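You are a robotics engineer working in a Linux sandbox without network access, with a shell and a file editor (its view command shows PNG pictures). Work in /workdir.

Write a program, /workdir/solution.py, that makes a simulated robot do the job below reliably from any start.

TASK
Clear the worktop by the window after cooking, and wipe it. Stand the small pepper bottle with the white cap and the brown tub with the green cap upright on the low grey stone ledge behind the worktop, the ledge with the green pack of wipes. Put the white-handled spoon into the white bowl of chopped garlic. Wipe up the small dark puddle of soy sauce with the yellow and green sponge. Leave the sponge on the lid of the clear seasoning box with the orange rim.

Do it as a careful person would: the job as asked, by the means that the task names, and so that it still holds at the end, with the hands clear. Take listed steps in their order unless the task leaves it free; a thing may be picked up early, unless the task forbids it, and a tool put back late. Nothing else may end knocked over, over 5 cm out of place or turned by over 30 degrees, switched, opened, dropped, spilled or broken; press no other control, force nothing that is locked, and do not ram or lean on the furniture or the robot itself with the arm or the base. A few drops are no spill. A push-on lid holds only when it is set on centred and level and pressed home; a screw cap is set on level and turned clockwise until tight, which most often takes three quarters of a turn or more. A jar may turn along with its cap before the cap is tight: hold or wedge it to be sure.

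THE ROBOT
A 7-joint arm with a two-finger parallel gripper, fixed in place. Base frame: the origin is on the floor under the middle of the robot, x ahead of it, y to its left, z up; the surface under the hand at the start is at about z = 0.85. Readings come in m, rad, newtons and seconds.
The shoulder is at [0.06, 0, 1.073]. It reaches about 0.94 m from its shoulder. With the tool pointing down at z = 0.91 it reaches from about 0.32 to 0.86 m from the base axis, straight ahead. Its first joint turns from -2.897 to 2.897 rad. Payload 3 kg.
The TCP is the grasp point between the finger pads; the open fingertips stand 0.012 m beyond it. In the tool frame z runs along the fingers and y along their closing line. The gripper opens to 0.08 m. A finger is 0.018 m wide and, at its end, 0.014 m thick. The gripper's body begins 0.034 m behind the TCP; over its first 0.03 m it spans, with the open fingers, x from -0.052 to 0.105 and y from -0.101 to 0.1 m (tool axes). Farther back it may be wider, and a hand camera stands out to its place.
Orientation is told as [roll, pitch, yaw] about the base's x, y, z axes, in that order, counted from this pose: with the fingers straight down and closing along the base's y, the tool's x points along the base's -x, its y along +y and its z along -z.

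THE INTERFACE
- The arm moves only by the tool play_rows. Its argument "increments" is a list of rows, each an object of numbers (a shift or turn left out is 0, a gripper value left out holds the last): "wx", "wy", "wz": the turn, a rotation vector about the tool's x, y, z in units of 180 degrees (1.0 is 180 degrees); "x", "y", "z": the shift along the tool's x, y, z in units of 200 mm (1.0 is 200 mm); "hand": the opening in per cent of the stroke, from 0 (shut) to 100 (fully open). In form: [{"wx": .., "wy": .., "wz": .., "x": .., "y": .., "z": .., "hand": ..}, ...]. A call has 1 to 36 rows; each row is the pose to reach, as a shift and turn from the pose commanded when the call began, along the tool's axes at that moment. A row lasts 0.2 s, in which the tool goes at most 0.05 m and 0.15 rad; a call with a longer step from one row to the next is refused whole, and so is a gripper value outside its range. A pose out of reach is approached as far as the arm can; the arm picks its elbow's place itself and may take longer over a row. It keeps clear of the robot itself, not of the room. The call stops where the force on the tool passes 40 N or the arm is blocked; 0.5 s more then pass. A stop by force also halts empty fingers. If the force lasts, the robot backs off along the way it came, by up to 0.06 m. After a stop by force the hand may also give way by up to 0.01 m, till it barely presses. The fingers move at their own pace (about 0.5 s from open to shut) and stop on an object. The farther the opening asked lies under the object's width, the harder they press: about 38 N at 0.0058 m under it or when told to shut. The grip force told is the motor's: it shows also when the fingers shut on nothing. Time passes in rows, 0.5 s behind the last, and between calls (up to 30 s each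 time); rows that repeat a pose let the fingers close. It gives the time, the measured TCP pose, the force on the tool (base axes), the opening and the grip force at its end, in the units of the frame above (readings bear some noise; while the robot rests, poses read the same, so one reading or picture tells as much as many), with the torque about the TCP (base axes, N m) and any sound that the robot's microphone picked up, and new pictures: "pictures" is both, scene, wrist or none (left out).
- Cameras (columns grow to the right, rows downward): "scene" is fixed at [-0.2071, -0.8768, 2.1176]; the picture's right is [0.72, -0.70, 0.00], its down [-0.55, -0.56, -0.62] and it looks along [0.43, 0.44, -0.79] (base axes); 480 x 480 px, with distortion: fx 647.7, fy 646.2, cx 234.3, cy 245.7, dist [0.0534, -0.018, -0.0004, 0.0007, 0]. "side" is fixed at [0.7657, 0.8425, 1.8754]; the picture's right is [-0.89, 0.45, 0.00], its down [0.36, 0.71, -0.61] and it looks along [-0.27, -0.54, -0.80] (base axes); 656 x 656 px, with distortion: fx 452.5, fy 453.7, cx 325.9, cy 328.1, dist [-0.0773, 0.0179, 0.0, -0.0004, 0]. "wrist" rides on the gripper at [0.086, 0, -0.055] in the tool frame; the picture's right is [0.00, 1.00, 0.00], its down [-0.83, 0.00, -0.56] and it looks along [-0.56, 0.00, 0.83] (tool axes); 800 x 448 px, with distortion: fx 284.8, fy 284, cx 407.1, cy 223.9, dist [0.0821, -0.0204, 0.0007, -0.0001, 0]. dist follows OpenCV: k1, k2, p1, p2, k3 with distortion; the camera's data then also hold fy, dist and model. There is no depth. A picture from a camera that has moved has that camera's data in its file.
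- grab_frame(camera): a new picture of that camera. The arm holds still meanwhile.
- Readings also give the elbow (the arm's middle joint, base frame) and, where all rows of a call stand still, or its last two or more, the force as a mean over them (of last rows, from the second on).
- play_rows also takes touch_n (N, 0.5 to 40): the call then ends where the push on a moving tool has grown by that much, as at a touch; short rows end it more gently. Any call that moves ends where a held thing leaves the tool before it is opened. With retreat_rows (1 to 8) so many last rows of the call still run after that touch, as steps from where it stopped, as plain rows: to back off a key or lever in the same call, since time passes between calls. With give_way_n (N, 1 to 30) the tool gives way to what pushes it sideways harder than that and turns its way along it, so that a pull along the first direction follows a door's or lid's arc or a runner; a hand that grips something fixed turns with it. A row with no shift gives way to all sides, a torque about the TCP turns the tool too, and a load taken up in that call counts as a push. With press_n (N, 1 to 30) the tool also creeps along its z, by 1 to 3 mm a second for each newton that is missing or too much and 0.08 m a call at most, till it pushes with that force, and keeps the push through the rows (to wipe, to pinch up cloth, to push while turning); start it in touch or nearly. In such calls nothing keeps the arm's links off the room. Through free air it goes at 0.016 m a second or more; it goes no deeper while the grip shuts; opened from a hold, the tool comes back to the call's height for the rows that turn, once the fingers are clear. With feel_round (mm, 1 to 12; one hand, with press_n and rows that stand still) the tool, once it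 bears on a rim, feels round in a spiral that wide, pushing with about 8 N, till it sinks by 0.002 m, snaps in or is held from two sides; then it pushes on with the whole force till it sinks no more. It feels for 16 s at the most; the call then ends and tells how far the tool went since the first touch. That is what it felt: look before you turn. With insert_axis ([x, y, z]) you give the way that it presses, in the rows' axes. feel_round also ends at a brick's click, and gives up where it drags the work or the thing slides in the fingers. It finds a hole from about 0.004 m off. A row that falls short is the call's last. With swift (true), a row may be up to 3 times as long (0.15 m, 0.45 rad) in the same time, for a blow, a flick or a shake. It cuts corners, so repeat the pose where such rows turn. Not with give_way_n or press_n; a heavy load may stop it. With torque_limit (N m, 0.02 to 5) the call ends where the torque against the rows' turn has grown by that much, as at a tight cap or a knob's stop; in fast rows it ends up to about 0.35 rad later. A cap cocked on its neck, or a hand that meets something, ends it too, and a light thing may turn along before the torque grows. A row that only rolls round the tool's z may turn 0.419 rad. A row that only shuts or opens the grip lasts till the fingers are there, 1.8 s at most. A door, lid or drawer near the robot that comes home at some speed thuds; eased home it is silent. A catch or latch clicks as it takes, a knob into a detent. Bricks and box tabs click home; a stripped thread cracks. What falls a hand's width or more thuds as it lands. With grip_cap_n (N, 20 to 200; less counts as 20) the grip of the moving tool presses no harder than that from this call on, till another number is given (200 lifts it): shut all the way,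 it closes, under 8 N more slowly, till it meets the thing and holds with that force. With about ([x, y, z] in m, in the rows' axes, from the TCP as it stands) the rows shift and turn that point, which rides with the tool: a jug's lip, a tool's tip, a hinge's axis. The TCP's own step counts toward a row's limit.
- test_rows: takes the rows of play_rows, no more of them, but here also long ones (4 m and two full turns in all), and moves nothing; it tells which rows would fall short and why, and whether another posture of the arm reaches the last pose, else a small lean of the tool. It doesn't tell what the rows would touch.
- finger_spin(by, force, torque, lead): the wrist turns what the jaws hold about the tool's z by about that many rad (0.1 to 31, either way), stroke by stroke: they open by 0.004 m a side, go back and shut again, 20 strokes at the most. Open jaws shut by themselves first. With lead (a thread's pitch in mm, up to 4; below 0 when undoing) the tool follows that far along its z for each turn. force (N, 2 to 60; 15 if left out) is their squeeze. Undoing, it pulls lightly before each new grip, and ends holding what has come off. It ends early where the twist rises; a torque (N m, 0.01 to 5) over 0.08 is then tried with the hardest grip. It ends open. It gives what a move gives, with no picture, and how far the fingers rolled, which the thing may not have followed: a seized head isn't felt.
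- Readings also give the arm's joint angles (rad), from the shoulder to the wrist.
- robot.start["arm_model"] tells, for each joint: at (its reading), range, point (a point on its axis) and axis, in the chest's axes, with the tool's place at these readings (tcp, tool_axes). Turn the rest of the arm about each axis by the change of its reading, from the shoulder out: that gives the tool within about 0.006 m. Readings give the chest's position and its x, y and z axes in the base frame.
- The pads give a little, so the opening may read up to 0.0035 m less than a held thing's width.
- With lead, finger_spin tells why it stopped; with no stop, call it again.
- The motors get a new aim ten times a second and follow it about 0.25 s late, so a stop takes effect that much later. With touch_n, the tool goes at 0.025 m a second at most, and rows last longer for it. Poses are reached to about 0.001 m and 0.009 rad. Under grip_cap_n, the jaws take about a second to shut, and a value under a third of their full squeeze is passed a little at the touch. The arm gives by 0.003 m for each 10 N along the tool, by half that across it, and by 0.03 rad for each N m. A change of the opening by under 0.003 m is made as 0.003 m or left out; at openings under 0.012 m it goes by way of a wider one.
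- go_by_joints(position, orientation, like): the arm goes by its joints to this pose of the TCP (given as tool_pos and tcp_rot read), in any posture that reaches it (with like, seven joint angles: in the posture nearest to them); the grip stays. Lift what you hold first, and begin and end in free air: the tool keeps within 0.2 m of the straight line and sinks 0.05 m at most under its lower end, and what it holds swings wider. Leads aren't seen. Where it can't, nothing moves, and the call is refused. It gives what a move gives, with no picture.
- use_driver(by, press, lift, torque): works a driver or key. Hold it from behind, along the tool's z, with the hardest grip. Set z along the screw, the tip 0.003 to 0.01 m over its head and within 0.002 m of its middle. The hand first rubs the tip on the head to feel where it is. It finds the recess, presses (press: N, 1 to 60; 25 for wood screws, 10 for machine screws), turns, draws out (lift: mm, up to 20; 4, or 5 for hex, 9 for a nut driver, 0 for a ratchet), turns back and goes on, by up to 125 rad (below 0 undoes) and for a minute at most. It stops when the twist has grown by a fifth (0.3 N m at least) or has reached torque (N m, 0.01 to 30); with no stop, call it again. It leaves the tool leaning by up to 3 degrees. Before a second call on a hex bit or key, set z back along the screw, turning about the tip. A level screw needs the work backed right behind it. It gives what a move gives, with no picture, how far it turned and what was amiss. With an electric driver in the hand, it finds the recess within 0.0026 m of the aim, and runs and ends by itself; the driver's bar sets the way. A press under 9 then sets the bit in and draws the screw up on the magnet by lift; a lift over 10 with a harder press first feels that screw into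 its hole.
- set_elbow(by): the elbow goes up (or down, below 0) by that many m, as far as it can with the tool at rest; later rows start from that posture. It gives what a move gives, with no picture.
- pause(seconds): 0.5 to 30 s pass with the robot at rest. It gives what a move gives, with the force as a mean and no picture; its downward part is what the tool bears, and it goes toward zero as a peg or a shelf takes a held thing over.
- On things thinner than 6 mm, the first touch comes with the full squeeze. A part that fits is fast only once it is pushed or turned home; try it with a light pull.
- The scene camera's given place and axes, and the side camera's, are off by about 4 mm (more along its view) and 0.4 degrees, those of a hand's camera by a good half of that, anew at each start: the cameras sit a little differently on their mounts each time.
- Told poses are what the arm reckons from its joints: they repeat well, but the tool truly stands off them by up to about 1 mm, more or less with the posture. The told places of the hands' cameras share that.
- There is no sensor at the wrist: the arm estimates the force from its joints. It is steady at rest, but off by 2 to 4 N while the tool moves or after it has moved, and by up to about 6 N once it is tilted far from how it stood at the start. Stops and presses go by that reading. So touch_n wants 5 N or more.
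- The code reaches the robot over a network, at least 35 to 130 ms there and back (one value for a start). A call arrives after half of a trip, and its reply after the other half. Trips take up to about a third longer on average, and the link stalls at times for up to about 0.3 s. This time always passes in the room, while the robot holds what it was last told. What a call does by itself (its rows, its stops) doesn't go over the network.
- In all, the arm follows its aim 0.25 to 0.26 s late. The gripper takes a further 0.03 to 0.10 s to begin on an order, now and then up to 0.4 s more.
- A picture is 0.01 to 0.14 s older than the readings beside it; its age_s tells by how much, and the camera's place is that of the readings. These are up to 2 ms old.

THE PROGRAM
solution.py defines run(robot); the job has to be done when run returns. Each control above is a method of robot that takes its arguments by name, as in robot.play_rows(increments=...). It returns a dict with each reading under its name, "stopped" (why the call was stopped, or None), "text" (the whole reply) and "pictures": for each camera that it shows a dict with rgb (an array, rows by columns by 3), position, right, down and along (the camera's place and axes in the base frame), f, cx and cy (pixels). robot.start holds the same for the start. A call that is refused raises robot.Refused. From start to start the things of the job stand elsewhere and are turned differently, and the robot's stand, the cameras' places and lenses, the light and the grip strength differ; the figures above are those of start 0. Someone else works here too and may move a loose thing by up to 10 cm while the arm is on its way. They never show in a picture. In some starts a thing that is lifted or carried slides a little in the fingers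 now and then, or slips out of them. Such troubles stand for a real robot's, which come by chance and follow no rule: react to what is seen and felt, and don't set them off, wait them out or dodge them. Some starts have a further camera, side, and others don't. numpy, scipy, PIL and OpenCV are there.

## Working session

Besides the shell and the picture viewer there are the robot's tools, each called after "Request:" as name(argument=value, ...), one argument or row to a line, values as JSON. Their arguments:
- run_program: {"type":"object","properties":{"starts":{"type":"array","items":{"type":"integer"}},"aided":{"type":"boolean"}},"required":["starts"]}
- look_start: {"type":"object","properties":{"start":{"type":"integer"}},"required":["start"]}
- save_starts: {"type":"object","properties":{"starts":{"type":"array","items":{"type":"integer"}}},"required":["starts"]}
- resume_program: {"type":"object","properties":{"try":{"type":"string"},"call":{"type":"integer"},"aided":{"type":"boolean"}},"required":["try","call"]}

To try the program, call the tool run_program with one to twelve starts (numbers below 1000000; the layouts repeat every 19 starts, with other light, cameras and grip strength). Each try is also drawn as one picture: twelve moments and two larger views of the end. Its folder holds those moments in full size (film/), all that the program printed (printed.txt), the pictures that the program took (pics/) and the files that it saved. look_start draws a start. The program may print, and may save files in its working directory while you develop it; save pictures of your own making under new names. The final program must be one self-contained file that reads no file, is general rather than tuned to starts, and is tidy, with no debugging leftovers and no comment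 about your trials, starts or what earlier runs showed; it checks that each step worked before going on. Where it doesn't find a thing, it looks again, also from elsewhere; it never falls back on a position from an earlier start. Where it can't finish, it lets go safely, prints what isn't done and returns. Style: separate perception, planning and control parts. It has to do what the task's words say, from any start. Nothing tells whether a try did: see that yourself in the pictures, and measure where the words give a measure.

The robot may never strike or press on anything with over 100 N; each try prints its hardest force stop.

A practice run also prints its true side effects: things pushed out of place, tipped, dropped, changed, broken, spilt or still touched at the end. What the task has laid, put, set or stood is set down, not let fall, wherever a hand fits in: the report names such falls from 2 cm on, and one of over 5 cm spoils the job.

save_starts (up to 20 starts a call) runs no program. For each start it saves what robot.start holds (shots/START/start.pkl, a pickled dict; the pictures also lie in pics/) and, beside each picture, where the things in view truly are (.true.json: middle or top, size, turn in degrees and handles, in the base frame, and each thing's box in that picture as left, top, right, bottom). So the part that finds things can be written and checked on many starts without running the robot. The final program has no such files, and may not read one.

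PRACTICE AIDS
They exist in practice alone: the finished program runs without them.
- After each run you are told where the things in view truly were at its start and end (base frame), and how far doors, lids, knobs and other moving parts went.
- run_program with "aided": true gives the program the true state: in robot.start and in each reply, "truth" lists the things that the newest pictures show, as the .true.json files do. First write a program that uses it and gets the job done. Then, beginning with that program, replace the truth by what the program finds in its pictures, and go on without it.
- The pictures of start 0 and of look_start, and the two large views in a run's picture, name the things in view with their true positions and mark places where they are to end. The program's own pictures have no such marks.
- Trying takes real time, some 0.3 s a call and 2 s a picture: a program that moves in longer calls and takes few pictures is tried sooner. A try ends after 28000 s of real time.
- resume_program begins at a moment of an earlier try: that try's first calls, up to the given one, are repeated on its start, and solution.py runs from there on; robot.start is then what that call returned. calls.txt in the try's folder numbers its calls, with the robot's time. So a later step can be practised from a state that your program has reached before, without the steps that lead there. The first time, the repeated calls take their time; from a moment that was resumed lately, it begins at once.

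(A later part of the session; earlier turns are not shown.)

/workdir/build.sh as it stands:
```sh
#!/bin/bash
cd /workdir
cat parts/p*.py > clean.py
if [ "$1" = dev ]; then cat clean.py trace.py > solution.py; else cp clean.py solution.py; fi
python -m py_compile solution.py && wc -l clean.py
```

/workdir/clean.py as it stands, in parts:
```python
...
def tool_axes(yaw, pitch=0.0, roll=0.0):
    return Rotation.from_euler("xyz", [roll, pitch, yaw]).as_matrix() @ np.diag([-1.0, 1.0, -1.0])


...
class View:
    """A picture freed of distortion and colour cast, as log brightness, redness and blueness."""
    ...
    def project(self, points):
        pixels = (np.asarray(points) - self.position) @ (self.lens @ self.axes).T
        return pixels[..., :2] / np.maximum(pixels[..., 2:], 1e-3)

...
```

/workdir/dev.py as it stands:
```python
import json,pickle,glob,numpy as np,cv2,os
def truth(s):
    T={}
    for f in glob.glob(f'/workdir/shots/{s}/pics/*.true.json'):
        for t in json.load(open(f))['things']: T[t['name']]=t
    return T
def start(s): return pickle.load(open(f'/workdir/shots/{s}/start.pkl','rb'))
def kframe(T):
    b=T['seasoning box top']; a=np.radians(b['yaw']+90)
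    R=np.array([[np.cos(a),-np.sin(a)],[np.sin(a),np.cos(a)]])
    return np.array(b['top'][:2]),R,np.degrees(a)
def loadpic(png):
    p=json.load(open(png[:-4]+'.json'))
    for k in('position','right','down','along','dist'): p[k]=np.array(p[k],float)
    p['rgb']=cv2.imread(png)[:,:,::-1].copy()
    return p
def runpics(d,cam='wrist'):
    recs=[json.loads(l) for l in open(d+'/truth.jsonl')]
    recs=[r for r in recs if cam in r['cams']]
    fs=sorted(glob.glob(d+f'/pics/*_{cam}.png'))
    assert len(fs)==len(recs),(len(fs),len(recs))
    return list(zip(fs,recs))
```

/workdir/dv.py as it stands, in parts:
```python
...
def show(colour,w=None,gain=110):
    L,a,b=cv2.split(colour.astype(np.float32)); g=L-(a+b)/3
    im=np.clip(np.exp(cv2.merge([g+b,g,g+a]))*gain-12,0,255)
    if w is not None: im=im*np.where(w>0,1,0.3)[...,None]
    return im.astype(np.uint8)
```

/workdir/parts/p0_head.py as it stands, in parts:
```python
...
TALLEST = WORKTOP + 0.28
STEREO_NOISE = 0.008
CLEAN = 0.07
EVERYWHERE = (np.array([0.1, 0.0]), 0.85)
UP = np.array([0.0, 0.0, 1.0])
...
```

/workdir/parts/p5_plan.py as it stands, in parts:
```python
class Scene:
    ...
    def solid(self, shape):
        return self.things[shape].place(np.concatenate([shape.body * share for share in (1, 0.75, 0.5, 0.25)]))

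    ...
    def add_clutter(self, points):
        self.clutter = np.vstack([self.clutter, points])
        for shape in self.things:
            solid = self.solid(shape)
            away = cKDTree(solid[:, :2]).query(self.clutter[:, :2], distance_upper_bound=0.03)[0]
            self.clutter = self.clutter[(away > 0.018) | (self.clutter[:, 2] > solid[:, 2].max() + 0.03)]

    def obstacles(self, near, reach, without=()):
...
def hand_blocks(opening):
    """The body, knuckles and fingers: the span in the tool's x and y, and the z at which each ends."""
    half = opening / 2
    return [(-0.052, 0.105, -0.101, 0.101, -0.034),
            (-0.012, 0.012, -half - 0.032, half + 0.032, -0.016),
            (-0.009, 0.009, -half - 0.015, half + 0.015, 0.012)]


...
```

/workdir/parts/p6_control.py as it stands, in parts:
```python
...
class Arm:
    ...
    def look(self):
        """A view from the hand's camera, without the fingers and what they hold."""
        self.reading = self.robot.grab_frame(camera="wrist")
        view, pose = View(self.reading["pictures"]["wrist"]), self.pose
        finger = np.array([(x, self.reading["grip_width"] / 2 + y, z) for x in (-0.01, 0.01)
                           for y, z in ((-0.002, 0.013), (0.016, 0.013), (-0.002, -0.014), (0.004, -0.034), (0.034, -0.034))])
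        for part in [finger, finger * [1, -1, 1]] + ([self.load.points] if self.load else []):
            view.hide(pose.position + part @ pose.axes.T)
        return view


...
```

```bash
cd /workdir && head -24 runs/006_start7/log.txt | cut -c1-220; sed -n 110,135p aided1.py; for s in 1 2 3 4 6 7 8 9 10 11; do grep -m2 -i "close\|grip" runs/006_start$s/log.txt | cut -c1-160; done
```

```text
   T white pepper [0.392, 0.314, 0.903] -46.0 0 [0.85, 0.956] None
   T white pepper [0.392, 0.314, 0.903] -46.0 0 [0.85, 0.956] None
down 21.9 [0.3921, 0.314, 0.9387] F [-2.2, -0.3, 1.3] w 0.0799 0.1 
   T white pepper [0.392, 0.314, 0.903] -46.0 0 [0.85, 0.956] None
shut 23.3 [0.392, 0.3138, 0.9343] F [-0.5, 0.2, -0.2] w 0.0442 33.8 
lift 25.6 [0.3919, 0.3147, 1.0802] F [0.5, 1.5, -3.8] w 0.0442 34.4 
   T white pepper [0.392, 0.314, 1.049] -46.0 1 [0.995, 1.102] None
over 29.4 [0.3988, 0.5005, 0.9944] F [-1.5, -0.1, -1.1] w 0.0442 33.6 
   T white pepper [0.398, 0.501, 0.963] -136.0 1 [0.91, 1.016] None
touch 31.8 [0.3988, 0.5007, 0.9692] F [-1.2, 1.1, 1.2] w 0.0442 33.5 stopped in row 9: the force on the tool changed by as much a
open 33.0 [0.3988, 0.5007, 0.9692] F [-0.9, 1.2, 0.9] w 0.0799 0.1 
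   T white pepper [0.398, 0.501, 0.938] -136.0 0 [0.885, 0.991] None
   T chicken powd [0.118, 0.472, 0.895] -103.0 0 [0.85, 0.94] None
   T chicken powd [0.118, 0.472, 0.895] -103.0 0 [0.85, 0.94] None
down 39.7 [0.1181, 0.4718, 0.917] F [0.7, 1.4, 1.1] w 0.0799 0.2 
   T chicken powd [0.118, 0.472, 0.895] -103.0 0 [0.85, 0.94] None
shut 41.4 [0.1182, 0.4716, 0.9172] F [0.2, 1.8, 1.0] w 0.0537 33.5 
lift 43.9 [0.1184, 0.472, 1.08] F [-0.3, 0.8, -1.6] w 0.0537 33.5 
   T chicken powd [0.118, 0.472, 1.058] -103.0 1 [1.012, 1.103] None
over 46.9 [0.2122, 0.6873, 0.9781] F [-0.5, 0.9, -2.2] w 0.0537 34.3 
   T chicken powd [0.212, 0.688, 0.956] -103.0 1 [0.91, 1.002] None
touch 49.3 [0.2114, 0.6869, 0.9523] F [-0.3, 1.9, 1.7] w 0.0537 34.2 stopped in row 9: the force on the tool changed by as much a
open 50.5 [0.2114, 0.6868, 0.9523] F [-0.5, 1.8, 1.4] w 0.0799 0.1 
   T chicken powd [0.21, 0.688, 0.93] -103.0 0 [0.885, 0.975] None
        y0=near(a.last['tcp_rot'][2],a.pos); y=near(y,p); p0=a.pos
        return a.go(*[(p0+(np.array(p)-p0)*k/4,frame(y0+(y-y0)*k/4)) for k in range(1,5)],**kw)
    az=np.arctan2(o[1],o[0])
    a.go((P(a.pos,1.25),None))
    for da in (0.5,0.25,0,-0.25,-0.5,-0.75,-1.0):
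        y=az+da; turn([0.42*np.cos(y),0.42*np.sin(y),1.25],y*0.5+h*0.5,pictures='wrist')
    turn([0.42*np.cos(az),0.42*np.sin(az),1.2],h)
    for n,zg,spot in [('white pepper bottle',0.934,(0.2,0.015)),('chicken powder tub',0.917,(0.2,0.28))]:
        c=T(n)['centre']; R=frame(h+(np.pi/2 if 'pepper' in n else 0))
        a.go((P(a.pos,1.12),None),(P(c,1.12),R),(P(c,1.04),R),hand=100,pictures='wrist')
        c=T(n)['centre']
        a.go((P(c,1.04),R),(P(c,zg),R),step=0.02,pictures='wrist'); st('down'); T(n)
        a.grip(0,2); st('shut')
        a.go((P(c,1.08),R),step=0.02,pictures='wrist'); st('lift'); T(n)
        s=K(*spot,0)
        a.go((P(s,1.08),frame(h)),(P(s,zg+0.035+0.025),frame(h)),step=0.03,pictures='wrist'); st('over'); T(n)
        a.go((P(s,zg+0.035-0.01),None),step=0.004,touch_n=6); st('touch')
        a.grip(100,2); st('open')
        a.go((P(s,1.07),None),pictures='wrist'); T(n)
    n='white-handled spoon'
    t=T(n); c=np.array(t['centre']); y=np.radians(t['yaw']); d=np.array([np.cos(y),np.sin(y),0])
    R=frame(y); g=c-0.045*d
    a.go((P(a.pos,1.1),None)); turn(P(g,1.1),y,pictures='wrist'); a.go((P(g,1.02),R),hand=50,pictures='wrist'); t=T(n)
    c=np.array(t['centre']); y=np.radians(t['yaw']); d=np.array([np.cos(y),np.sin(y),0]); R=frame(y); g=c-0.045*d; t0=np.radians(t['tilt'])
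    a.go((P(g,1.02),R),(P(g,0.947),R),step=0.015,pictures='wrist'); st('down'); T(n)
    a.grip(0,2); st('shut')
```

```bash
cd /workdir && python - <<'EOF'
from dv import *
ims=[]
for s in (0,3,5,8,13,17,22,30):
    st=start(s)
    for cam in ('side','scene'):
        if cam not in st['pictures']: continue
        p=st['pictures'][cam]; v=View(p)
        r,pi,y=st['tcp_rot']; R=tool_axes(y,pi,r); pos=np.array(st['tool_pos'])
        im=show(v.colour,gain=130); c=v.project(pos+R@[0.02,0,-0.05]); 
        k=4 if cam=='side' else 3.5
        M=np.array([[k,0,200-k*c[0]],[0,k,200-k*c[1]]]); im=cv2.warpAffine(im,M,(400,400),flags=cv2.INTER_CUBIC)
        for z in (-0.034,):
            q=v.project(pos+np.array([[-0.052,-0.101,z],[0.105,-0.101,z],[0.105,0.1,z],[-0.052,0.1,z]])@R.T)
            cv2.polylines(im,[np.round(q*k+M[:,2]).astype(np.int32)],True,(0,0,255),1)
        ims.append(im)
ims=ims[:12]
while len(ims)%4: ims.append(ims[0]*0)
cv2.imwrite('v/a.png',np.vstack([np.hstack(ims[i:i+4]) for i in range(0,len(ims),4)]))
EOF
```

```text
(no output)
```

View /workdir/v/a.png

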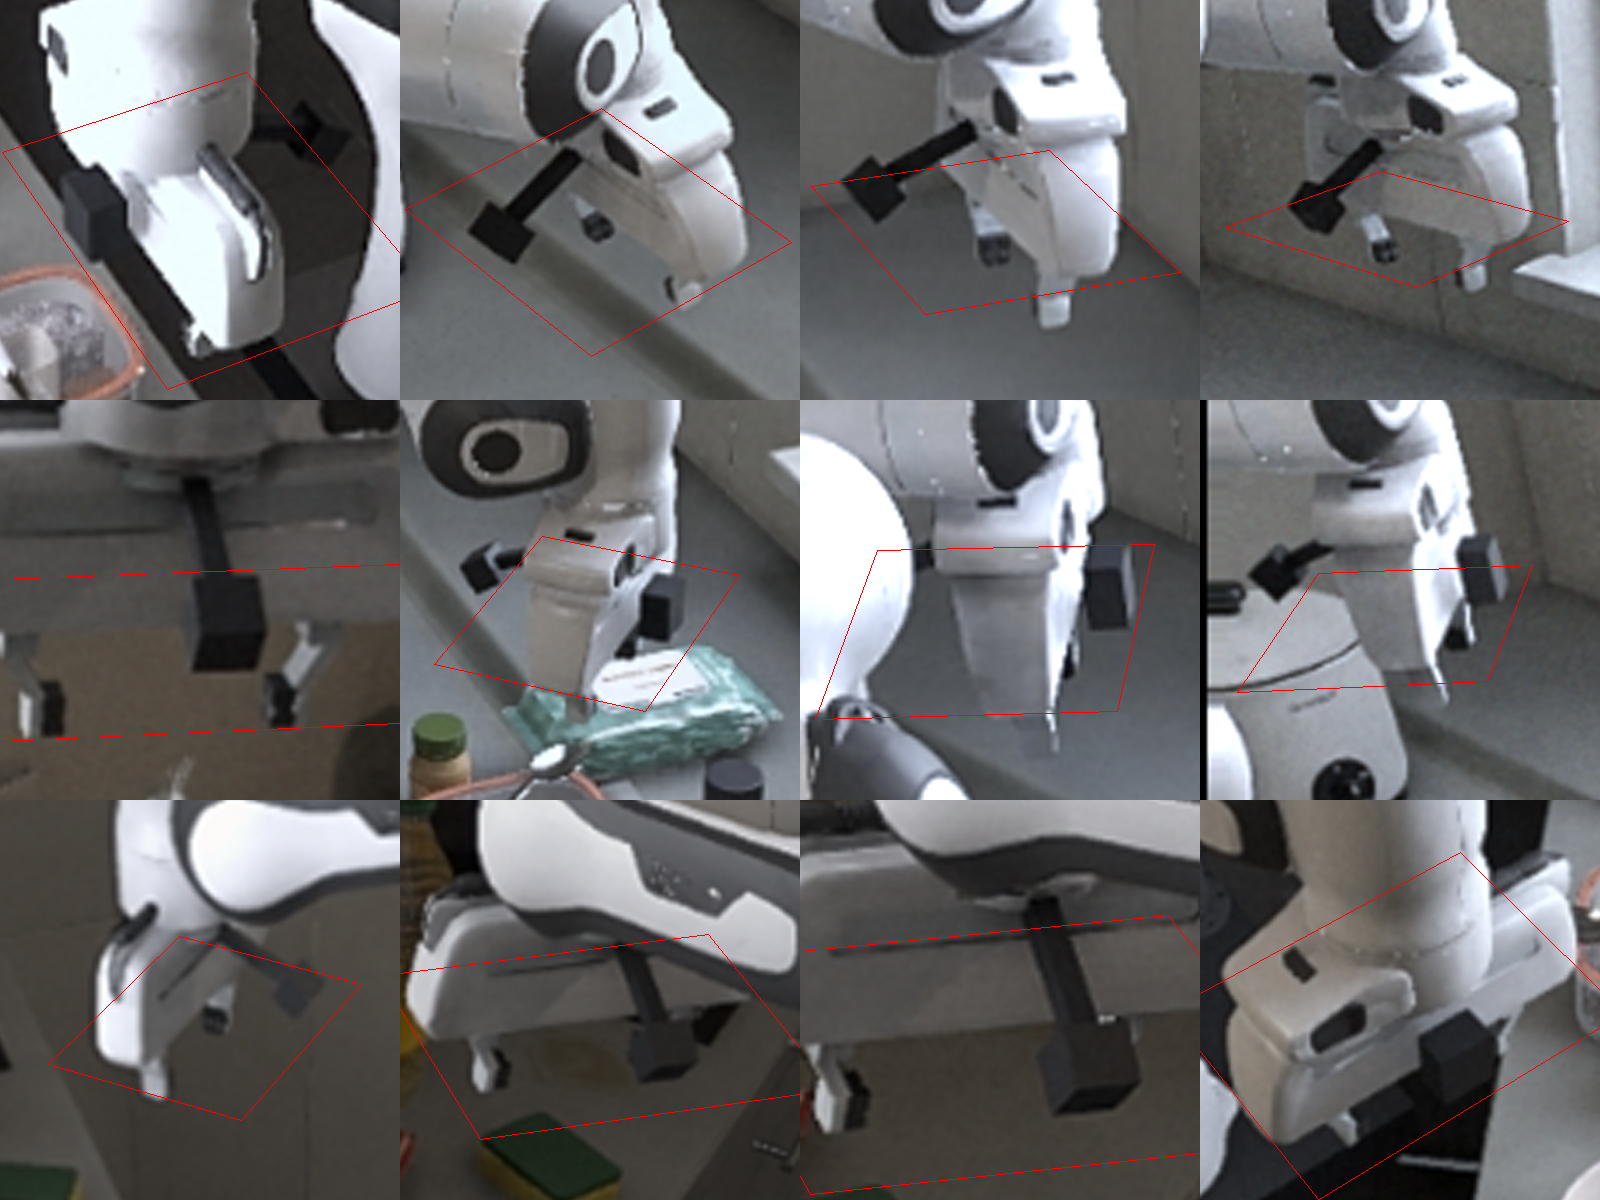

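```bash
cd /workdir && python - <<'EOF'
import re
p='parts/p5_plan.py'; s=open(p).read()
s=s.replace('''            away = cKDTree(solid[:, :2]).query(self.clutter[:, :2], distance_upper_bound=0.03)[0]
            self.clutter = self.clutter[(away > 0.018) | (self.clutter[:, 2] > solid[:, 2].max() + 0.03)]
''','''            beside = cKDTree(solid[:, :2]).query(self.clutter[:, :2], distance_upper_bound=STEREO_FRINGE)[0]
            above = np.maximum(self.clutter[:, 2] - solid[:, 2].max(), 0)
            self.clutter = self.clutter[np.hypot(beside, above) > STEREO_FRINGE]
''')
s=s.replace('''    """The body, knuckles and fingers: the span in the tool's x and y, and the z at which each ends."""
    half = opening / 2
    return [(-0.052, 0.105, -0.101, 0.101, -0.034),
''','''    """The body, camera mount, knuckles and fingers: the span in the tool's x and y, and the z at which each ends."""
    half = opening / 2
    return [(-0.034, 0.034, -0.101, 0.101, -0.034),
            (-0.052, 0.105, -0.03, 0.03, -0.034),
''')
open(p,'w').write(s)
p='parts/p0_head.py'; s=open(p).read()
s=s.replace("STEREO_NOISE = 0.008\n","STEREO_NOISE = 0.008\nSTEREO_FRINGE = 0.028\n")
open(p,'w').write(s)
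EOF
./build.sh dev; sed -i 's/^    if snum(d)==13.*$/    sc.add_clutter(np.zeros((0,3)))\n&/' t13.py; python t13.py
```

```text
1138 clean.py
start12 
  pepper(0.02 -0.11 0.931 y75 tw0.3 c18) (0.29 -0.10 0.966 y32 tw-0.4 c31) h1.10 
  tub(-0.07 0.22 0.915 y105 tw0.1 c37) (0.20 0.30 0.950 y92 tw0.1 c38) h0.99 
  spoon(0.05 0.00 0.946 y112 tw0.7 c27)  gl(-0.03 -0.15 1.068 y0 tw-0.9 c27) (-0.05 -0.16 0.935 y-75 tw-2.2 c50) h1.07 True 
  sponge(-0.07 -0.63 0.873 y-28 tw-0.3 c68) (-0.08 -0.39 0.873 y92 tw1.3 c11) (-0.07 -0.53 0.873 y92 tw1.6 c11) h0.91 (-0.00 0.00 0.955 y90 tw0.3 c48) 1s
start13 
  pepper(-0.01 -0.11 0.931 y90 tw0.8 c34) (0.28 -0.10 0.966 y31 tw-0.2 c28) h1.10 
  tub(-0.07 0.14 0.915 y75 tw0.0 c19) (0.20 0.28 0.950 y91 tw0.3 c24) h1.05 
  spoon(-0.06 -0.00 0.946 y27 tw-0.6 c98)  gl(-0.07 -0.18 1.068 y15 tw-0.3 c98) (-0.06 -0.18 0.927 y-75 tw-1.9 c62) h1.01 True 
  sponge(-0.04 -0.71 0.873 y-27 tw-0.3 c20) (-0.07 -0.53 0.873 y76 tw1.3 c12) (-0.08 -0.41 0.873 y76 tw1.2 c12) h0.91 (-0.00 0.00 0.955 y75 tw0.3 c46) 2s
start14 
  pepper(0.01 -0.11 0.931 y90 tw0.9 c20) (0.29 -0.10 0.966 y31 tw-0.2 c24) h1.11 
  tub(-0.03 0.22 0.915 y120 tw0.7 c35) (0.20 0.28 0.950 y61 tw-0.2 c27) h0.99 
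  spoon(0.02 0.01 0.946 y-17 tw-1.2 c37) flip gl(0.02 -0.16 1.068 y-15 tw-0.8 c37) (0.04 -0.18 0.928 y60 tw0.5 c50) h1.01 True 
  sponge(-0.06 -0.75 0.873 y-18 tw0.0 c45) (-0.08 -0.39 0.873 y91 tw1.6 c15) (-0.07 -0.53 0.873 y91 tw1.8 c15) h0.91 (0.00 -0.00 0.955 y90 tw0.6 c38) 1s
start15 
  pepper(-0.03 -0.13 0.931 y90 tw0.9 c36) (0.31 -0.10 0.966 y32 tw-0.2 c31) h1.11 
  tub(-0.07 0.15 0.915 y-45 tw-2.2 c26) (0.20 0.30 0.950 y92 tw0.2 c29) h1.04 
  spoon(-0.07 -0.02 0.946 y30 tw-0.5 c109)  gl(-0.02 -0.20 1.068 y15 tw-0.3 c109) (0.01 -0.20 0.925 y-90 tw-2.1 c51) h1.01 True 
  sponge(-0.08 -0.69 0.873 y15 tw0.6 c68) (-0.07 -0.52 0.873 y17 tw0.4 c8) (-0.07 -0.45 0.873 y17 tw0.3 c8) h0.91 (-0.00 0.00 0.955 y15 tw-0.8 c61) 1s
start16 
  pepper(0.02 -0.12 0.931 y60 tw0.4 c11) (0.29 -0.10 0.966 y32 tw-0.2 c33) h1.10 
  tub(-0.04 0.20 0.915 y75 tw-0.0 c25) (0.20 0.28 0.950 y62 tw-0.2 c36) h1.03 
  spoon(0.02 0.04 0.946 y103 tw0.8 c33) flip gl(-0.13 -0.24 1.068 y60 tw0.8 c33) (-0.03 -0.20 0.938 y75 tw0.9 c104) h1.02 True 
  sponge(-0.07 -0.58 0.873 y-50 tw-0.7 c57) (-0.07 -0.52 0.873 y92 tw1.7 c11) (-0.08 -0.42 0.873 y92 tw1.6 c11) h0.91 (-0.00 0.00 0.955 y90 tw0.7 c50) 1s
start17 
  pepper(-0.01 -0.11 0.931 y90 tw0.8 c25) (0.29 -0.10 0.966 y31 tw-0.2 c28) h1.10 
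  tub(-0.04 0.22 0.915 y75 tw-0.1 c39) (0.20 0.28 0.950 y61 tw-0.2 c36) h1.02 
  spoon(0.03 -0.04 0.946 y-9 tw-1.1 c55) flip gl(0.02 -0.19 1.068 y-15 tw-0.9 c55) (0.05 -0.21 0.941 y60 tw0.5 c62) h1.02 True 
  sponge(-0.04 -0.57 0.873 y-32 tw-0.5 c25) (-0.07 -0.53 0.873 y76 tw1.4 c11) (-0.08 -0.41 0.873 y76 tw1.2 c11) h0.91 (0.00 -0.00 0.955 y75 tw0.3 c52) 1s
start18 
  pepper(-0.03 -0.12 0.931 y75 tw0.7 c23) (0.29 -0.10 0.966 y32 tw-0.2 c26) h1.11 
  tub(-0.07 0.17 0.915 y60 tw-0.3 c28) (0.20 0.28 0.950 y62 tw-0.2 c28) h1.04 
  spoon(0.03 0.04 0.946 y48 tw-0.1 c40) flip gl(-0.11 -0.17 1.068 y30 tw0.1 c40) (-0.04 -0.17 0.933 y75 tw0.8 c73) h1.01 True 
  sponge(-0.09 -0.67 0.873 y-51 tw-0.6 c40) (-0.07 -0.53 0.873 y92 tw1.7 c19) (-0.08 -0.40 0.873 y92 tw1.6 c19) h0.91 (-0.00 -0.00 0.955 y90 tw0.7 c41) 1s
start19 
  pepper(0.01 -0.14 0.931 y90 tw1.1 c24) (0.28 -0.10 0.966 y31 tw-0.1 c27) h1.10 
  tub(-0.03 0.18 0.915 y135 tw1.2 c23) (0.20 0.30 0.950 y61 tw-0.2 c42) h1.02 
  spoon(0.01 -0.01 0.946 y91 tw0.8 c19)  gl(-0.08 -0.26 1.068 y60 tw0.9 c19) (0.00 -0.21 0.938 y-90 tw-1.9 c69) h1.08 True 
  sponge(-0.06 -0.70 0.873 y-69 tw-0.9 c37) (-0.08 -0.53 0.873 y76 tw1.5 c14) (-0.08 -0.43 0.873 y76 tw1.4 c14) h0.91 (-0.00 -0.00 0.955 y75 tw0.5 c42) 1s
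start21 
  pepper(0.02 -0.11 0.931 y105 tw1.1 c11) (0.29 -0.10 0.966 y32 tw-0.2 c29) h1.11 
  tub(-0.05 0.18 0.915 y45 tw-0.7 c25) (0.20 0.28 0.950 y62 tw-0.3 c25) h1.04 
  spoon(0.03 0.04 0.946 y56 tw-0.1 c37) flip gl(-0.03 -0.18 1.068 y0 tw-0.6 c37) (0.03 -0.20 0.932 y60 tw0.5 c67) h1.01 True 
  sponge(-0.09 -0.62 0.873 y-53 tw-0.7 c29) (-0.07 -0.52 0.873 y77 tw1.5 c11) (-0.08 -0.40 0.873 y77 tw1.3 c11) h0.91 (-0.00 0.00 0.955 y75 tw0.3 c44) 1s
start22 
  pepper(0.01 -0.12 0.931 y75 tw0.7 c33) (0.28 -0.03 0.966 y61 tw0.3 c28) h1.10 
  tub(-0.07 0.17 0.915 y60 tw-0.3 c23) (0.20 0.29 0.950 y61 tw-0.2 c33) h1.03 
  spoon(0.04 0.03 0.946 y79 tw0.4 c34)  gl(-0.07 -0.24 1.068 y60 tw0.7 c34) (0.01 -0.19 0.947 y-90 tw-2.1 c72) h1.09 True 
  sponge(-0.06 -0.67 0.873 y10 tw0.4 c64) (-0.07 -0.53 0.873 y91 tw1.7 c12) (-0.07 -0.41 0.873 y91 tw1.6 c12) h0.91 (0.00 0.01 0.955 y90 tw0.7 c51) 1s
start26 
  pepper(0.07 -0.11 0.931 y60 tw0.4 c5) (0.29 -0.10 0.966 y32 tw-0.2 c31) h1.10 
  tub(-0.02 0.19 0.915 y30 tw-0.8 c27) (0.20 0.28 0.950 y62 tw-0.2 c32) h1.04 
  spoon(-0.02 0.04 0.946 y-54 tw-2.0 c48)  gl(-0.06 -0.11 1.068 y-15 tw-0.9 c48) (-0.11 -0.13 0.939 y-60 tw-1.6 c45) h1.02 True 
  sponge(-0.04 -0.67 0.873 y-12 tw0.0 c26) (-0.07 -0.39 0.873 y92 tw1.6 c15) (-0.07 -0.53 0.873 y92 tw1.7 c15) h0.93 (0.00 -0.00 0.955 y90 tw0.7 c42) 1s
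start29 
  pepper(0.02 -0.12 0.931 y75 tw0.2 c12) (0.29 -0.10 0.966 y32 tw-0.5 c29) h1.11 
  tub(-0.07 0.21 0.915 y105 tw0.0 c36) (0.20 0.28 0.950 y92 tw0.0 c27) h1.01 
  spoon(-0.02 0.00 0.946 y152 tw1.2 c52)  gl(0.04 -0.17 1.068 y-180 tw2.1 c52) (-0.01 -0.19 0.930 y-60 tw-2.0 c50) h1.07 True 
  sponge(-0.07 -0.71 0.873 y-8 tw0.1 c67) (-0.08 -0.39 0.873 y92 tw1.3 c11) (-0.07 -0.53 0.873 y92 tw1.6 c11) h0.91 (-0.00 -0.00 0.955 y90 tw0.1 c40) 1s
```

Request:
run_program(
  starts=[0,14,26],
)

```text
start 0: the program crashed; ended at 8 s after 4 calls; force stops 0; side effects: sponge was laid on the spill, not wiped over it; picture: runs/008_start0/film.png
truly, at the start (base frame, m): white pepper bottle middle [0.45, -0.131, 0.903], turned -42.0 degrees; stone ledge top [0.74, 0.23, 0.885], turned -90.0 degrees; chicken powder tub middle [0.411, 0.188, 0.895], turned 97.0 degrees; white-handled spoon middle [0.448, 0.044, 0.934], turned 91.0 degrees; white bowl middle [0.442, -0.291, 0.884], turned -80.0 degrees; sponge middle [0.377, -0.697, 0.866]; seasoning box top top [0.436, 0.006, 0.932], turned -90.0 degrees; lid middle [0.411, 0.188, 0.935], turned 97.0 degrees; wipes pack lid middle [0.622, 0.146, 0.951], turned to -0.0 degrees (shut 0.0, open 150.0); wipes lid frame middle [0.622, 0.147, 0.947], turned -90.0 degrees; seasoning box lid middle [0.436, 0.006, 0.93], turned to -0.0 degrees (shut 0.0, open 105.0); seasoning box clasp middle [0.534, 0.006, 0.935], turned to 88.0 degrees (shut 0.0, open 90.0); kitchen wipes pack middle [0.62, 0.147, 0.915]; pepper cup middle [0.393, 0.036, 0.889], turned -90.0 degrees; stock cup middle [0.472, 0.036, 0.889], turned -90.0 degrees; little plastic spoon middle [0.431, 0.006, 0.886], turned -142.0 degrees
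truly, at the end (base frame, m): white pepper bottle middle [0.45, -0.131, 0.903], turned -42.0 degrees; stone ledge top [0.74, 0.23, 0.885], turned -90.0 degrees; chicken powder tub middle [0.411, 0.188, 0.895], turned 97.0 degrees; white-handled spoon middle [0.448, 0.044, 0.934], turned 91.0 degrees; white bowl middle [0.442, -0.291, 0.884], turned -80.0 degrees; sponge middle [0.377, -0.697, 0.866]; seasoning box top top [0.436, 0.006, 0.932], turned -90.0 degrees
truly, parts that move: wipes pack lid turns from 0 (shut) to 150 (open) degrees: -0 at the start, -0 to -0 on the way, -0 at the end; seasoning box lid turns from 0 (shut) to 105 (open) degrees: -0 at the start, -0 to -0 on the way, -0 at the end; seasoning box clasp turns from 0 (shut) to 90 (open) degrees: 88 at the start, 88 to 88 on the way, 88 at the end
Traceback (most recent call last):
  File "solution.py", line 1161, in w
    try: r = fn(*a, **k)
             ~~^^^^^^^^^
  File "solution.py", line 920, in sweep
    views = self.views_from(poses)
  File "solution.py", line 909, in views_from
    views.append(self.arm.look())
                 ~~~~~~~~~~~~~^^
  File "solution.py", line 1192, in _l
    v = _look(self); d = self.reading
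  File "solution.py", line 876, in look
    view, pose = View(self.reading["pictures"]["wrist"]), self.pose
                                                          ^^^^^^^^^
  File "solution.py", line 820, in pose
    _, pitch, yaw = self.reading["tcp_rot"]
                    ~~~~~~~~~~~~^^^^^^^^^^^
KeyError: 'tcp_rot'

During handling of the above exception, another exception occurred:

Traceback (most recent call last):
  File "solution.py", line 1161, in w
    try: r = fn(*a, **k)
             ~~^^^^^^^^^
  File "solution.py", line 1109, in attempt
    return step()
  File "solution.py", line 1043, in survey
    self.sweep()
    ~~~~~~~~~~^^
  File "solution.py", line 1165, in w
    _log(_tb.format_exc()); raise
    ~~~~^^^^^^^^^^^^^^^^^^
  File "solution.py", line 1156, in _log
    _LOG.write('%5.0f t%6.1f ' % (_time.time() - _T0, r['t']) + ' '.join(map(str, a)) + '\n'); _LOG.flush()
                                                      ~^^^^^
KeyError: 't'

During handling of the above exception, another exception occurred:

Traceback (most recent call last):
  File "solution.py", line 1131, in run
    job.attempt(job.survey)
    ~~~~~~~~~~~^^^^^^^^^^^^
  File "solution.py", line 1165, in w
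    _log(_tb.format_exc()); raise
    ~~~~^^^^^^^^^^^^^^^^^^
  File "solution.py", line 1156, in _log
    _LOG.write('%5.0f t%6.1f ' % (_time.time() - _T0, r['t']) + ' '.join(map(str, a)) + '\n'); _LOG.flush()
                                                      ~^^^^^
KeyError: 't'

start 14: the program crashed; ended at 6 s after 4 calls; force stops 0; side effects: sponge was laid on the spill, not wiped over it; picture: runs/008_start14/film.png
truly, at the start (base frame, m): white pepper bottle middle [0.311, 0.243, 0.903], turned 141.0 degrees; stone ledge top [0.29, 0.686, 0.885], turned -45.0 degrees; chicken powder tub middle [0.056, 0.442, 0.895], turned -43.0 degrees; white-handled spoon middle [0.205, 0.317, 0.94], turned -152.0 degrees; white bowl middle [0.411, 0.139, 0.884], turned 134.0 degrees; sponge middle [0.718, -0.257, 0.866]; seasoning box top top [0.233, 0.313, 0.932], turned -45.0 degrees; lid middle [0.585, 0.308, 1.111], turned -80.0 degrees; lid middle [0.403, 0.38, 0.973], turned -45.0 degrees; lid middle [0.311, 0.243, 0.951], turned 141.0 degrees; seasoning box clasp middle [0.302, 0.382, 0.935], turned to 88.0 degrees (shut 0.0, open 90.0); five-spice jar middle [0.403, 0.38, 0.933], turned -45.0 degrees; seasoning box lid middle [0.233, 0.313, 0.93], turned to -0.0 degrees (shut 0.0, open 105.0); soy sauce bottle middle [0.585, 0.308, 1.001], turned -80.0 degrees; wipes pack lid middle [0.266, 0.543, 0.951], turned to -0.0 degrees (shut 0.0, open 150.0); wipes lid frame middle [0.265, 0.544, 0.947], turned -45.0 degrees
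truly, at the end (base frame, m): white pepper bottle middle [0.311, 0.243, 0.903], turned 141.0 degrees; stone ledge top [0.29, 0.686, 0.885], turned -45.0 degrees; chicken powder tub middle [0.056, 0.442, 0.895], turned -43.0 degrees; white-handled spoon middle [0.205, 0.317, 0.94], turned -152.0 degrees; white bowl middle [0.411, 0.139, 0.884], turned 134.0 degrees; sponge middle [0.718, -0.257, 0.866]; seasoning box top top [0.233, 0.313, 0.932], turned -45.0 degrees; lid middle [0.056, 0.442, 0.935], turned -43.0 degrees; seasoning box lid middle [0.233, 0.313, 0.93], turned to -0.0 degrees (shut 0.0, open 105.0); pepper cup middle [0.182, 0.303, 0.889], turned -45.0 degrees; lid middle [0.311, 0.243, 0.951], turned 141.0 degrees; seasoning box clasp middle [0.302, 0.382, 0.935], turned to 88.0 degrees (shut 0.0, open 90.0); little plastic spoon middle [0.23, 0.309, 0.886], turned -97.0 degrees; salt cup middle [0.226, 0.259, 0.889], turned -45.0 degrees; stock cup middle [0.238, 0.359, 0.889], turned -45.0 degrees; seasoning box middle [0.235, 0.315, 0.889], turned -45.0 degrees
truly, parts that move: seasoning box clasp turns from 0 (shut) to 90 (open) degrees: 88 at the start, 88 to 88 on the way, 88 at the end; seasoning box lid turns from 0 (shut) to 105 (open) degrees: -0 at the start, -0 to -0 on the way, -0 at the end; wipes pack lid turns from 0 (shut) to 150 (open) degrees: -0 at the start, -0 to -0 on the way, -0 at the end
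Traceback (most recent call last):
  File "solution.py", line 1161, in w
    try: r = fn(*a, **k)
             ~~^^^^^^^^^
  File "solution.py", line 920, in sweep
    views = self.views_from(poses)
  File "solution.py", line 909, in views_from
    views.append(self.arm.look())
                 ~~~~~~~~~~~~~^^
  File "solution.py", line 1192, in _l
    v = _look(self); d = self.reading
  File "solution.py", line 876, in look
    view, pose = View(self.reading["pictures"]["wrist"]), self.pose
                                                          ^^^^^^^^^
  File "solution.py", line 820, in pose
    _, pitch, yaw = self.reading["tcp_rot"]
                    ~~~~~~~~~~~~^^^^^^^^^^^
KeyError: 'tcp_rot'

During handling of the above exception, another exception occurred:

Traceback (most recent call last):
  File "solution.py", line 1161, in w
    try: r = fn(*a, **k)
             ~~^^^^^^^^^
  File "solution.py", line 1109, in attempt
    return step()
  File "solution.py", line 1043, in survey
    self.sweep()
    ~~~~~~~~~~^^
  File "solution.py", line 1165, in w
    _log(_tb.format_exc()); raise
    ~~~~^^^^^^^^^^^^^^^^^^
  File "solution.py", line 1156, in _log
    _LOG.write('%5.0f t%6.1f ' % (_time.time() - _T0, r['t']) + ' '.join(map(str, a)) + '\n'); _LOG.flush()
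                                                      ~^^^^^
KeyError: 't'

During handling of the above exception, another exception occurred:

Traceback (most recent call last):
  File "solution.py", line 1131, in run
    job.attempt(job.survey)
    ~~~~~~~~~~~^^^^^^^^^^^^
  File "solution.py", line 1165, in w
    _log(_tb.format_exc()); raise
    ~~~~^^^^^^^^^^^^^^^^^^
  File "solution.py", line 1156, in _log
    _LOG.write('%5.0f t%6.1f ' % (_time.time() - _T0, r['t']) + ' '.join(map(str, a)) + '\n'); _LOG.flush()
                                                      ~^^^^^
KeyError: 't'

start 26: the program crashed; ended at 6 s after 4 calls; force stops 0; side effects: sponge was laid on the spill, not wiped over it; picture: runs/008_start26/film.png
truly, at the start (base frame, m): white pepper bottle middle [0.392, 0.314, 0.903], turned -46.0 degrees; stone ledge top [0.325, 0.721, 0.885], turned -45.0 degrees; chicken powder tub middle [0.118, 0.472, 0.895], turned -103.0 degrees; white-handled spoon middle [0.265, 0.354, 0.94], turned -8.0 degrees; white bowl middle [0.36, 0.156, 0.884], turned -45.0 degrees; sponge middle [0.707, -0.151, 0.866]; seasoning box top top [0.268, 0.348, 0.932], turned -45.0 degrees; lid middle [0.621, 0.344, 1.111], turned -80.0 degrees; lid middle [0.392, 0.314, 0.951], turned -46.0 degrees; lid middle [0.438, 0.415, 0.973], turned -45.0 degrees; soy sauce bottle middle [0.621, 0.344, 1.001], turned -80.0 degrees; five-spice jar middle [0.438, 0.415, 0.933], turned -45.0 degrees; seasoning box clasp middle [0.338, 0.418, 0.935], turned to 88.0 degrees (shut 0.0, open 90.0); seasoning box lid middle [0.268, 0.348, 0.93], turned to -0.0 degrees (shut 0.0, open 105.0); light switch rocker middle [0.676, 0.244, 0.967], turned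 to 7.0 degrees (shut -7.0, open 7.0); sugar cup middle [0.317, 0.351, 0.889], turned -45.0 degrees
truly, at the end (base frame, m): white pepper bottle middle [0.392, 0.314, 0.903], turned -46.0 degrees; stone ledge top [0.325, 0.721, 0.885], turned -45.0 degrees; chicken powder tub middle [0.118, 0.472, 0.895], turned -103.0 degrees; white-handled spoon middle [0.265, 0.354, 0.94], turned -8.0 degrees; white bowl middle [0.36, 0.156, 0.884], turned -45.0 degrees; sponge middle [0.707, -0.151, 0.866]; seasoning box top top [0.268, 0.348, 0.932], turned -45.0 degrees; lid middle [0.118, 0.472, 0.935], turned -103.0 degrees; seasoning box lid middle [0.268, 0.348, 0.93], turned to -0.0 degrees (shut 0.0, open 105.0); pepper cup middle [0.217, 0.339, 0.889], turned -45.0 degrees
truly, parts that move: seasoning box clasp turns from 0 (shut) to 90 (open) degrees: 88 at the start, 88 to 88 on the way, 88 at the end; seasoning box lid turns from 0 (shut) to 105 (open) degrees: -0 at the start, -0 to -0 on the way, -0 at the end; light switch rocker turns from -7 (shut) to 7 (open) degrees: 7 at the start, 7 to 7 on the way, 7 at the end
Traceback (most recent call last):
  File "solution.py", line 1161, in w
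    try: r = fn(*a, **k)
             ~~^^^^^^^^^
  File "solution.py", line 920, in sweep
    views = self.views_from(poses)
  File "solution.py", line 909, in views_from
    views.append(self.arm.look())
                 ~~~~~~~~~~~~~^^
  File "solution.py", line 1192, in _l
    v = _look(self); d = self.reading
  File "solution.py", line 876, in look
    view, pose = View(self.reading["pictures"]["wrist"]), self.pose
                                                          ^^^^^^^^^
  File "solution.py", line 820, in pose
    _, pitch, yaw = self.reading["tcp_rot"]
                    ~~~~~~~~~~~~^^^^^^^^^^^
KeyError: 'tcp_rot'

During handling of the above exception, another exception occurred:

Traceback (most recent call last):
  File "solution.py", line 1161, in w
    try: r = fn(*a, **k)
             ~~^^^^^^^^^
  File "solution.py", line 1109, in attempt
    return step()
  File "solution.py", line 1043, in survey
    self.sweep()
    ~~~~~~~~~~^^
  File "solution.py", line 1165, in w
    _log(_tb.format_exc()); raise
    ~~~~^^^^^^^^^^^^^^^^^^
  File "solution.py", line 1156, in _log
    _LOG.write('%5.0f t%6.1f ' % (_time.time() - _T0, r['t']) + ' '.join(map(str, a)) + '\n'); _LOG.flush()
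                                                      ~^^^^^
KeyError: 't'

During handling of the above exception, another exception occurred:

Traceback (most recent call last):
  File "solution.py", line 1131, in run
    job.attempt(job.survey)
    ~~~~~~~~~~~^^^^^^^^^^^^
  File "solution.py", line 1165, in w
    _log(_tb.format_exc()); raise
    ~~~~^^^^^^^^^^^^^^^^^^
  File "solution.py", line 1156, in _log
    _LOG.write('%5.0f t%6.1f ' % (_time.time() - _T0, r['t']) + ' '.join(map(str, a)) + '\n'); _LOG.flush()
                                                      ~^^^^^
KeyError: 't'
```

```bash
cd /workdir && python - <<'EOF'
p='parts/p6_control.py'; s=open(p).read()
s=s.replace('''        self.reading = self.robot.grab_frame(camera="wrist")
        view, pose = View(self.reading["pictures"]["wrist"]), self.pose
''','''        view, pose = View(self.robot.grab_frame(camera="wrist")["pictures"]["wrist"]), self.pose
''')
open(p,'w').write(s)
EOF
./build.sh dev; cat runs/008_start0/calls.txt | cut -c1-200
```

```text
1137 clean.py
1 1.4 s play_rows
2 2.4 s play_rows
3 7.5 s play_rows
4 7.6 s grab_frame
```

Request:
run_program(
  starts=[14],
)

```text
start 14: the program ran to its end; ended at 246 s after 129 calls; force stops 0; side effects: none; picture: runs/009_start14/film.png
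truly, at the start (base frame, m): white pepper bottle middle [0.311, 0.243, 0.903], turned 141.0 degrees; stone ledge top [0.29, 0.686, 0.885], turned -45.0 degrees; chicken powder tub middle [0.056, 0.442, 0.895], turned -43.0 degrees; white-handled spoon middle [0.205, 0.317, 0.94], turned -152.0 degrees; white bowl middle [0.411, 0.139, 0.884], turned 134.0 degrees; sponge middle [0.718, -0.257, 0.866]; seasoning box top top [0.233, 0.313, 0.932], turned -45.0 degrees; lid middle [0.585, 0.308, 1.111], turned -80.0 degrees; lid middle [0.403, 0.38, 0.973], turned -45.0 degrees; lid middle [0.311, 0.243, 0.951], turned 141.0 degrees; seasoning box clasp middle [0.302, 0.382, 0.935], turned to 88.0 degrees (shut 0.0, open 90.0); five-spice jar middle [0.403, 0.38, 0.933], turned -45.0 degrees; seasoning box lid middle [0.233, 0.313, 0.93], turned to -0.0 degrees (shut 0.0, open 105.0); soy sauce bottle middle [0.585, 0.308, 1.001], turned -80.0 degrees; wipes pack lid middle [0.266, 0.543, 0.951], turned to -0.0 degrees (shut 0.0, open 150.0); wipes lid frame middle [0.265, 0.544, 0.947], turned -45.0 degrees
truly, at the end (base frame, m): white pepper bottle middle [0.511, 0.451, 0.938], turned 81.0 degrees; chicken powder tub middle [0.178, 0.652, 0.93], turned -100.0 degrees; white-handled spoon middle [0.405, 0.172, 0.919], turned -75.0 degrees; white bowl middle [0.412, 0.136, 0.884], turned 134.0 degrees; sponge middle [0.229, 0.312, 0.949]; seasoning box top top [0.233, 0.313, 0.932], turned -45.0 degrees; seasoning box lid middle [0.233, 0.313, 0.93], turned to -0.0 degrees (shut 0.0, open 105.0); seasoning box clasp middle [0.302, 0.382, 0.935], turned to 88.0 degrees (shut 0.0, open 90.0); lid middle [0.403, 0.38, 0.973], turned -45.0 degrees; stock cup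 middle [0.238, 0.359, 0.889], turned -45.0 degrees; little plastic spoon middle [0.23, 0.309, 0.886], turned -97.0 degrees; sugar cup middle [0.282, 0.315, 0.889], turned -45.0 degrees; seasoning box middle [0.235, 0.315, 0.889], turned -45.0 degrees; pepper cup middle [0.182, 0.303, 0.889], turned -45.0 degrees; salt cup middle [0.226, 0.259, 0.889], turned -45.0 degrees; five-spice jar middle [0.403, 0.38, 0.933], turned -45.0 degrees
truly, parts that move: seasoning box clasp turns from 0 (shut) to 90 (open) degrees: 88 at the start, 88 to 88 on the way, 88 at the end; seasoning box lid turns from 0 (shut) to 105 (open) degrees: -0 at the start, -0 to -0 on the way, -0 at the end; wipes pack lid turns from 0 (shut) to 150 (open) degrees: -0 at the start, -0 to -0 on the way, -0 at the end; light switch rocker turns from -7 (shut) to 7 (open) degrees: 7 at the start, 7 to 7 on the way, 7 at the end; hob power key slides from 0 (shut) to 2 (open) mm: -0 at the start, -0 to -0 on the way, -0 at the end; hob minus key slides from 0 (shut) to 2 (open) mm: -0 at the start, -0 to -0 on the way, -0 at the end; narrow cupboard door turns from 0 (shut) to 108 (open) degrees: 0 at the start, 0 to 0 on the way, 0 at the end; window handle turns from 0 (shut) to 90 (open) degrees: 0 at the start, 0 to 0 on the way, 0 at the end
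All done.
```

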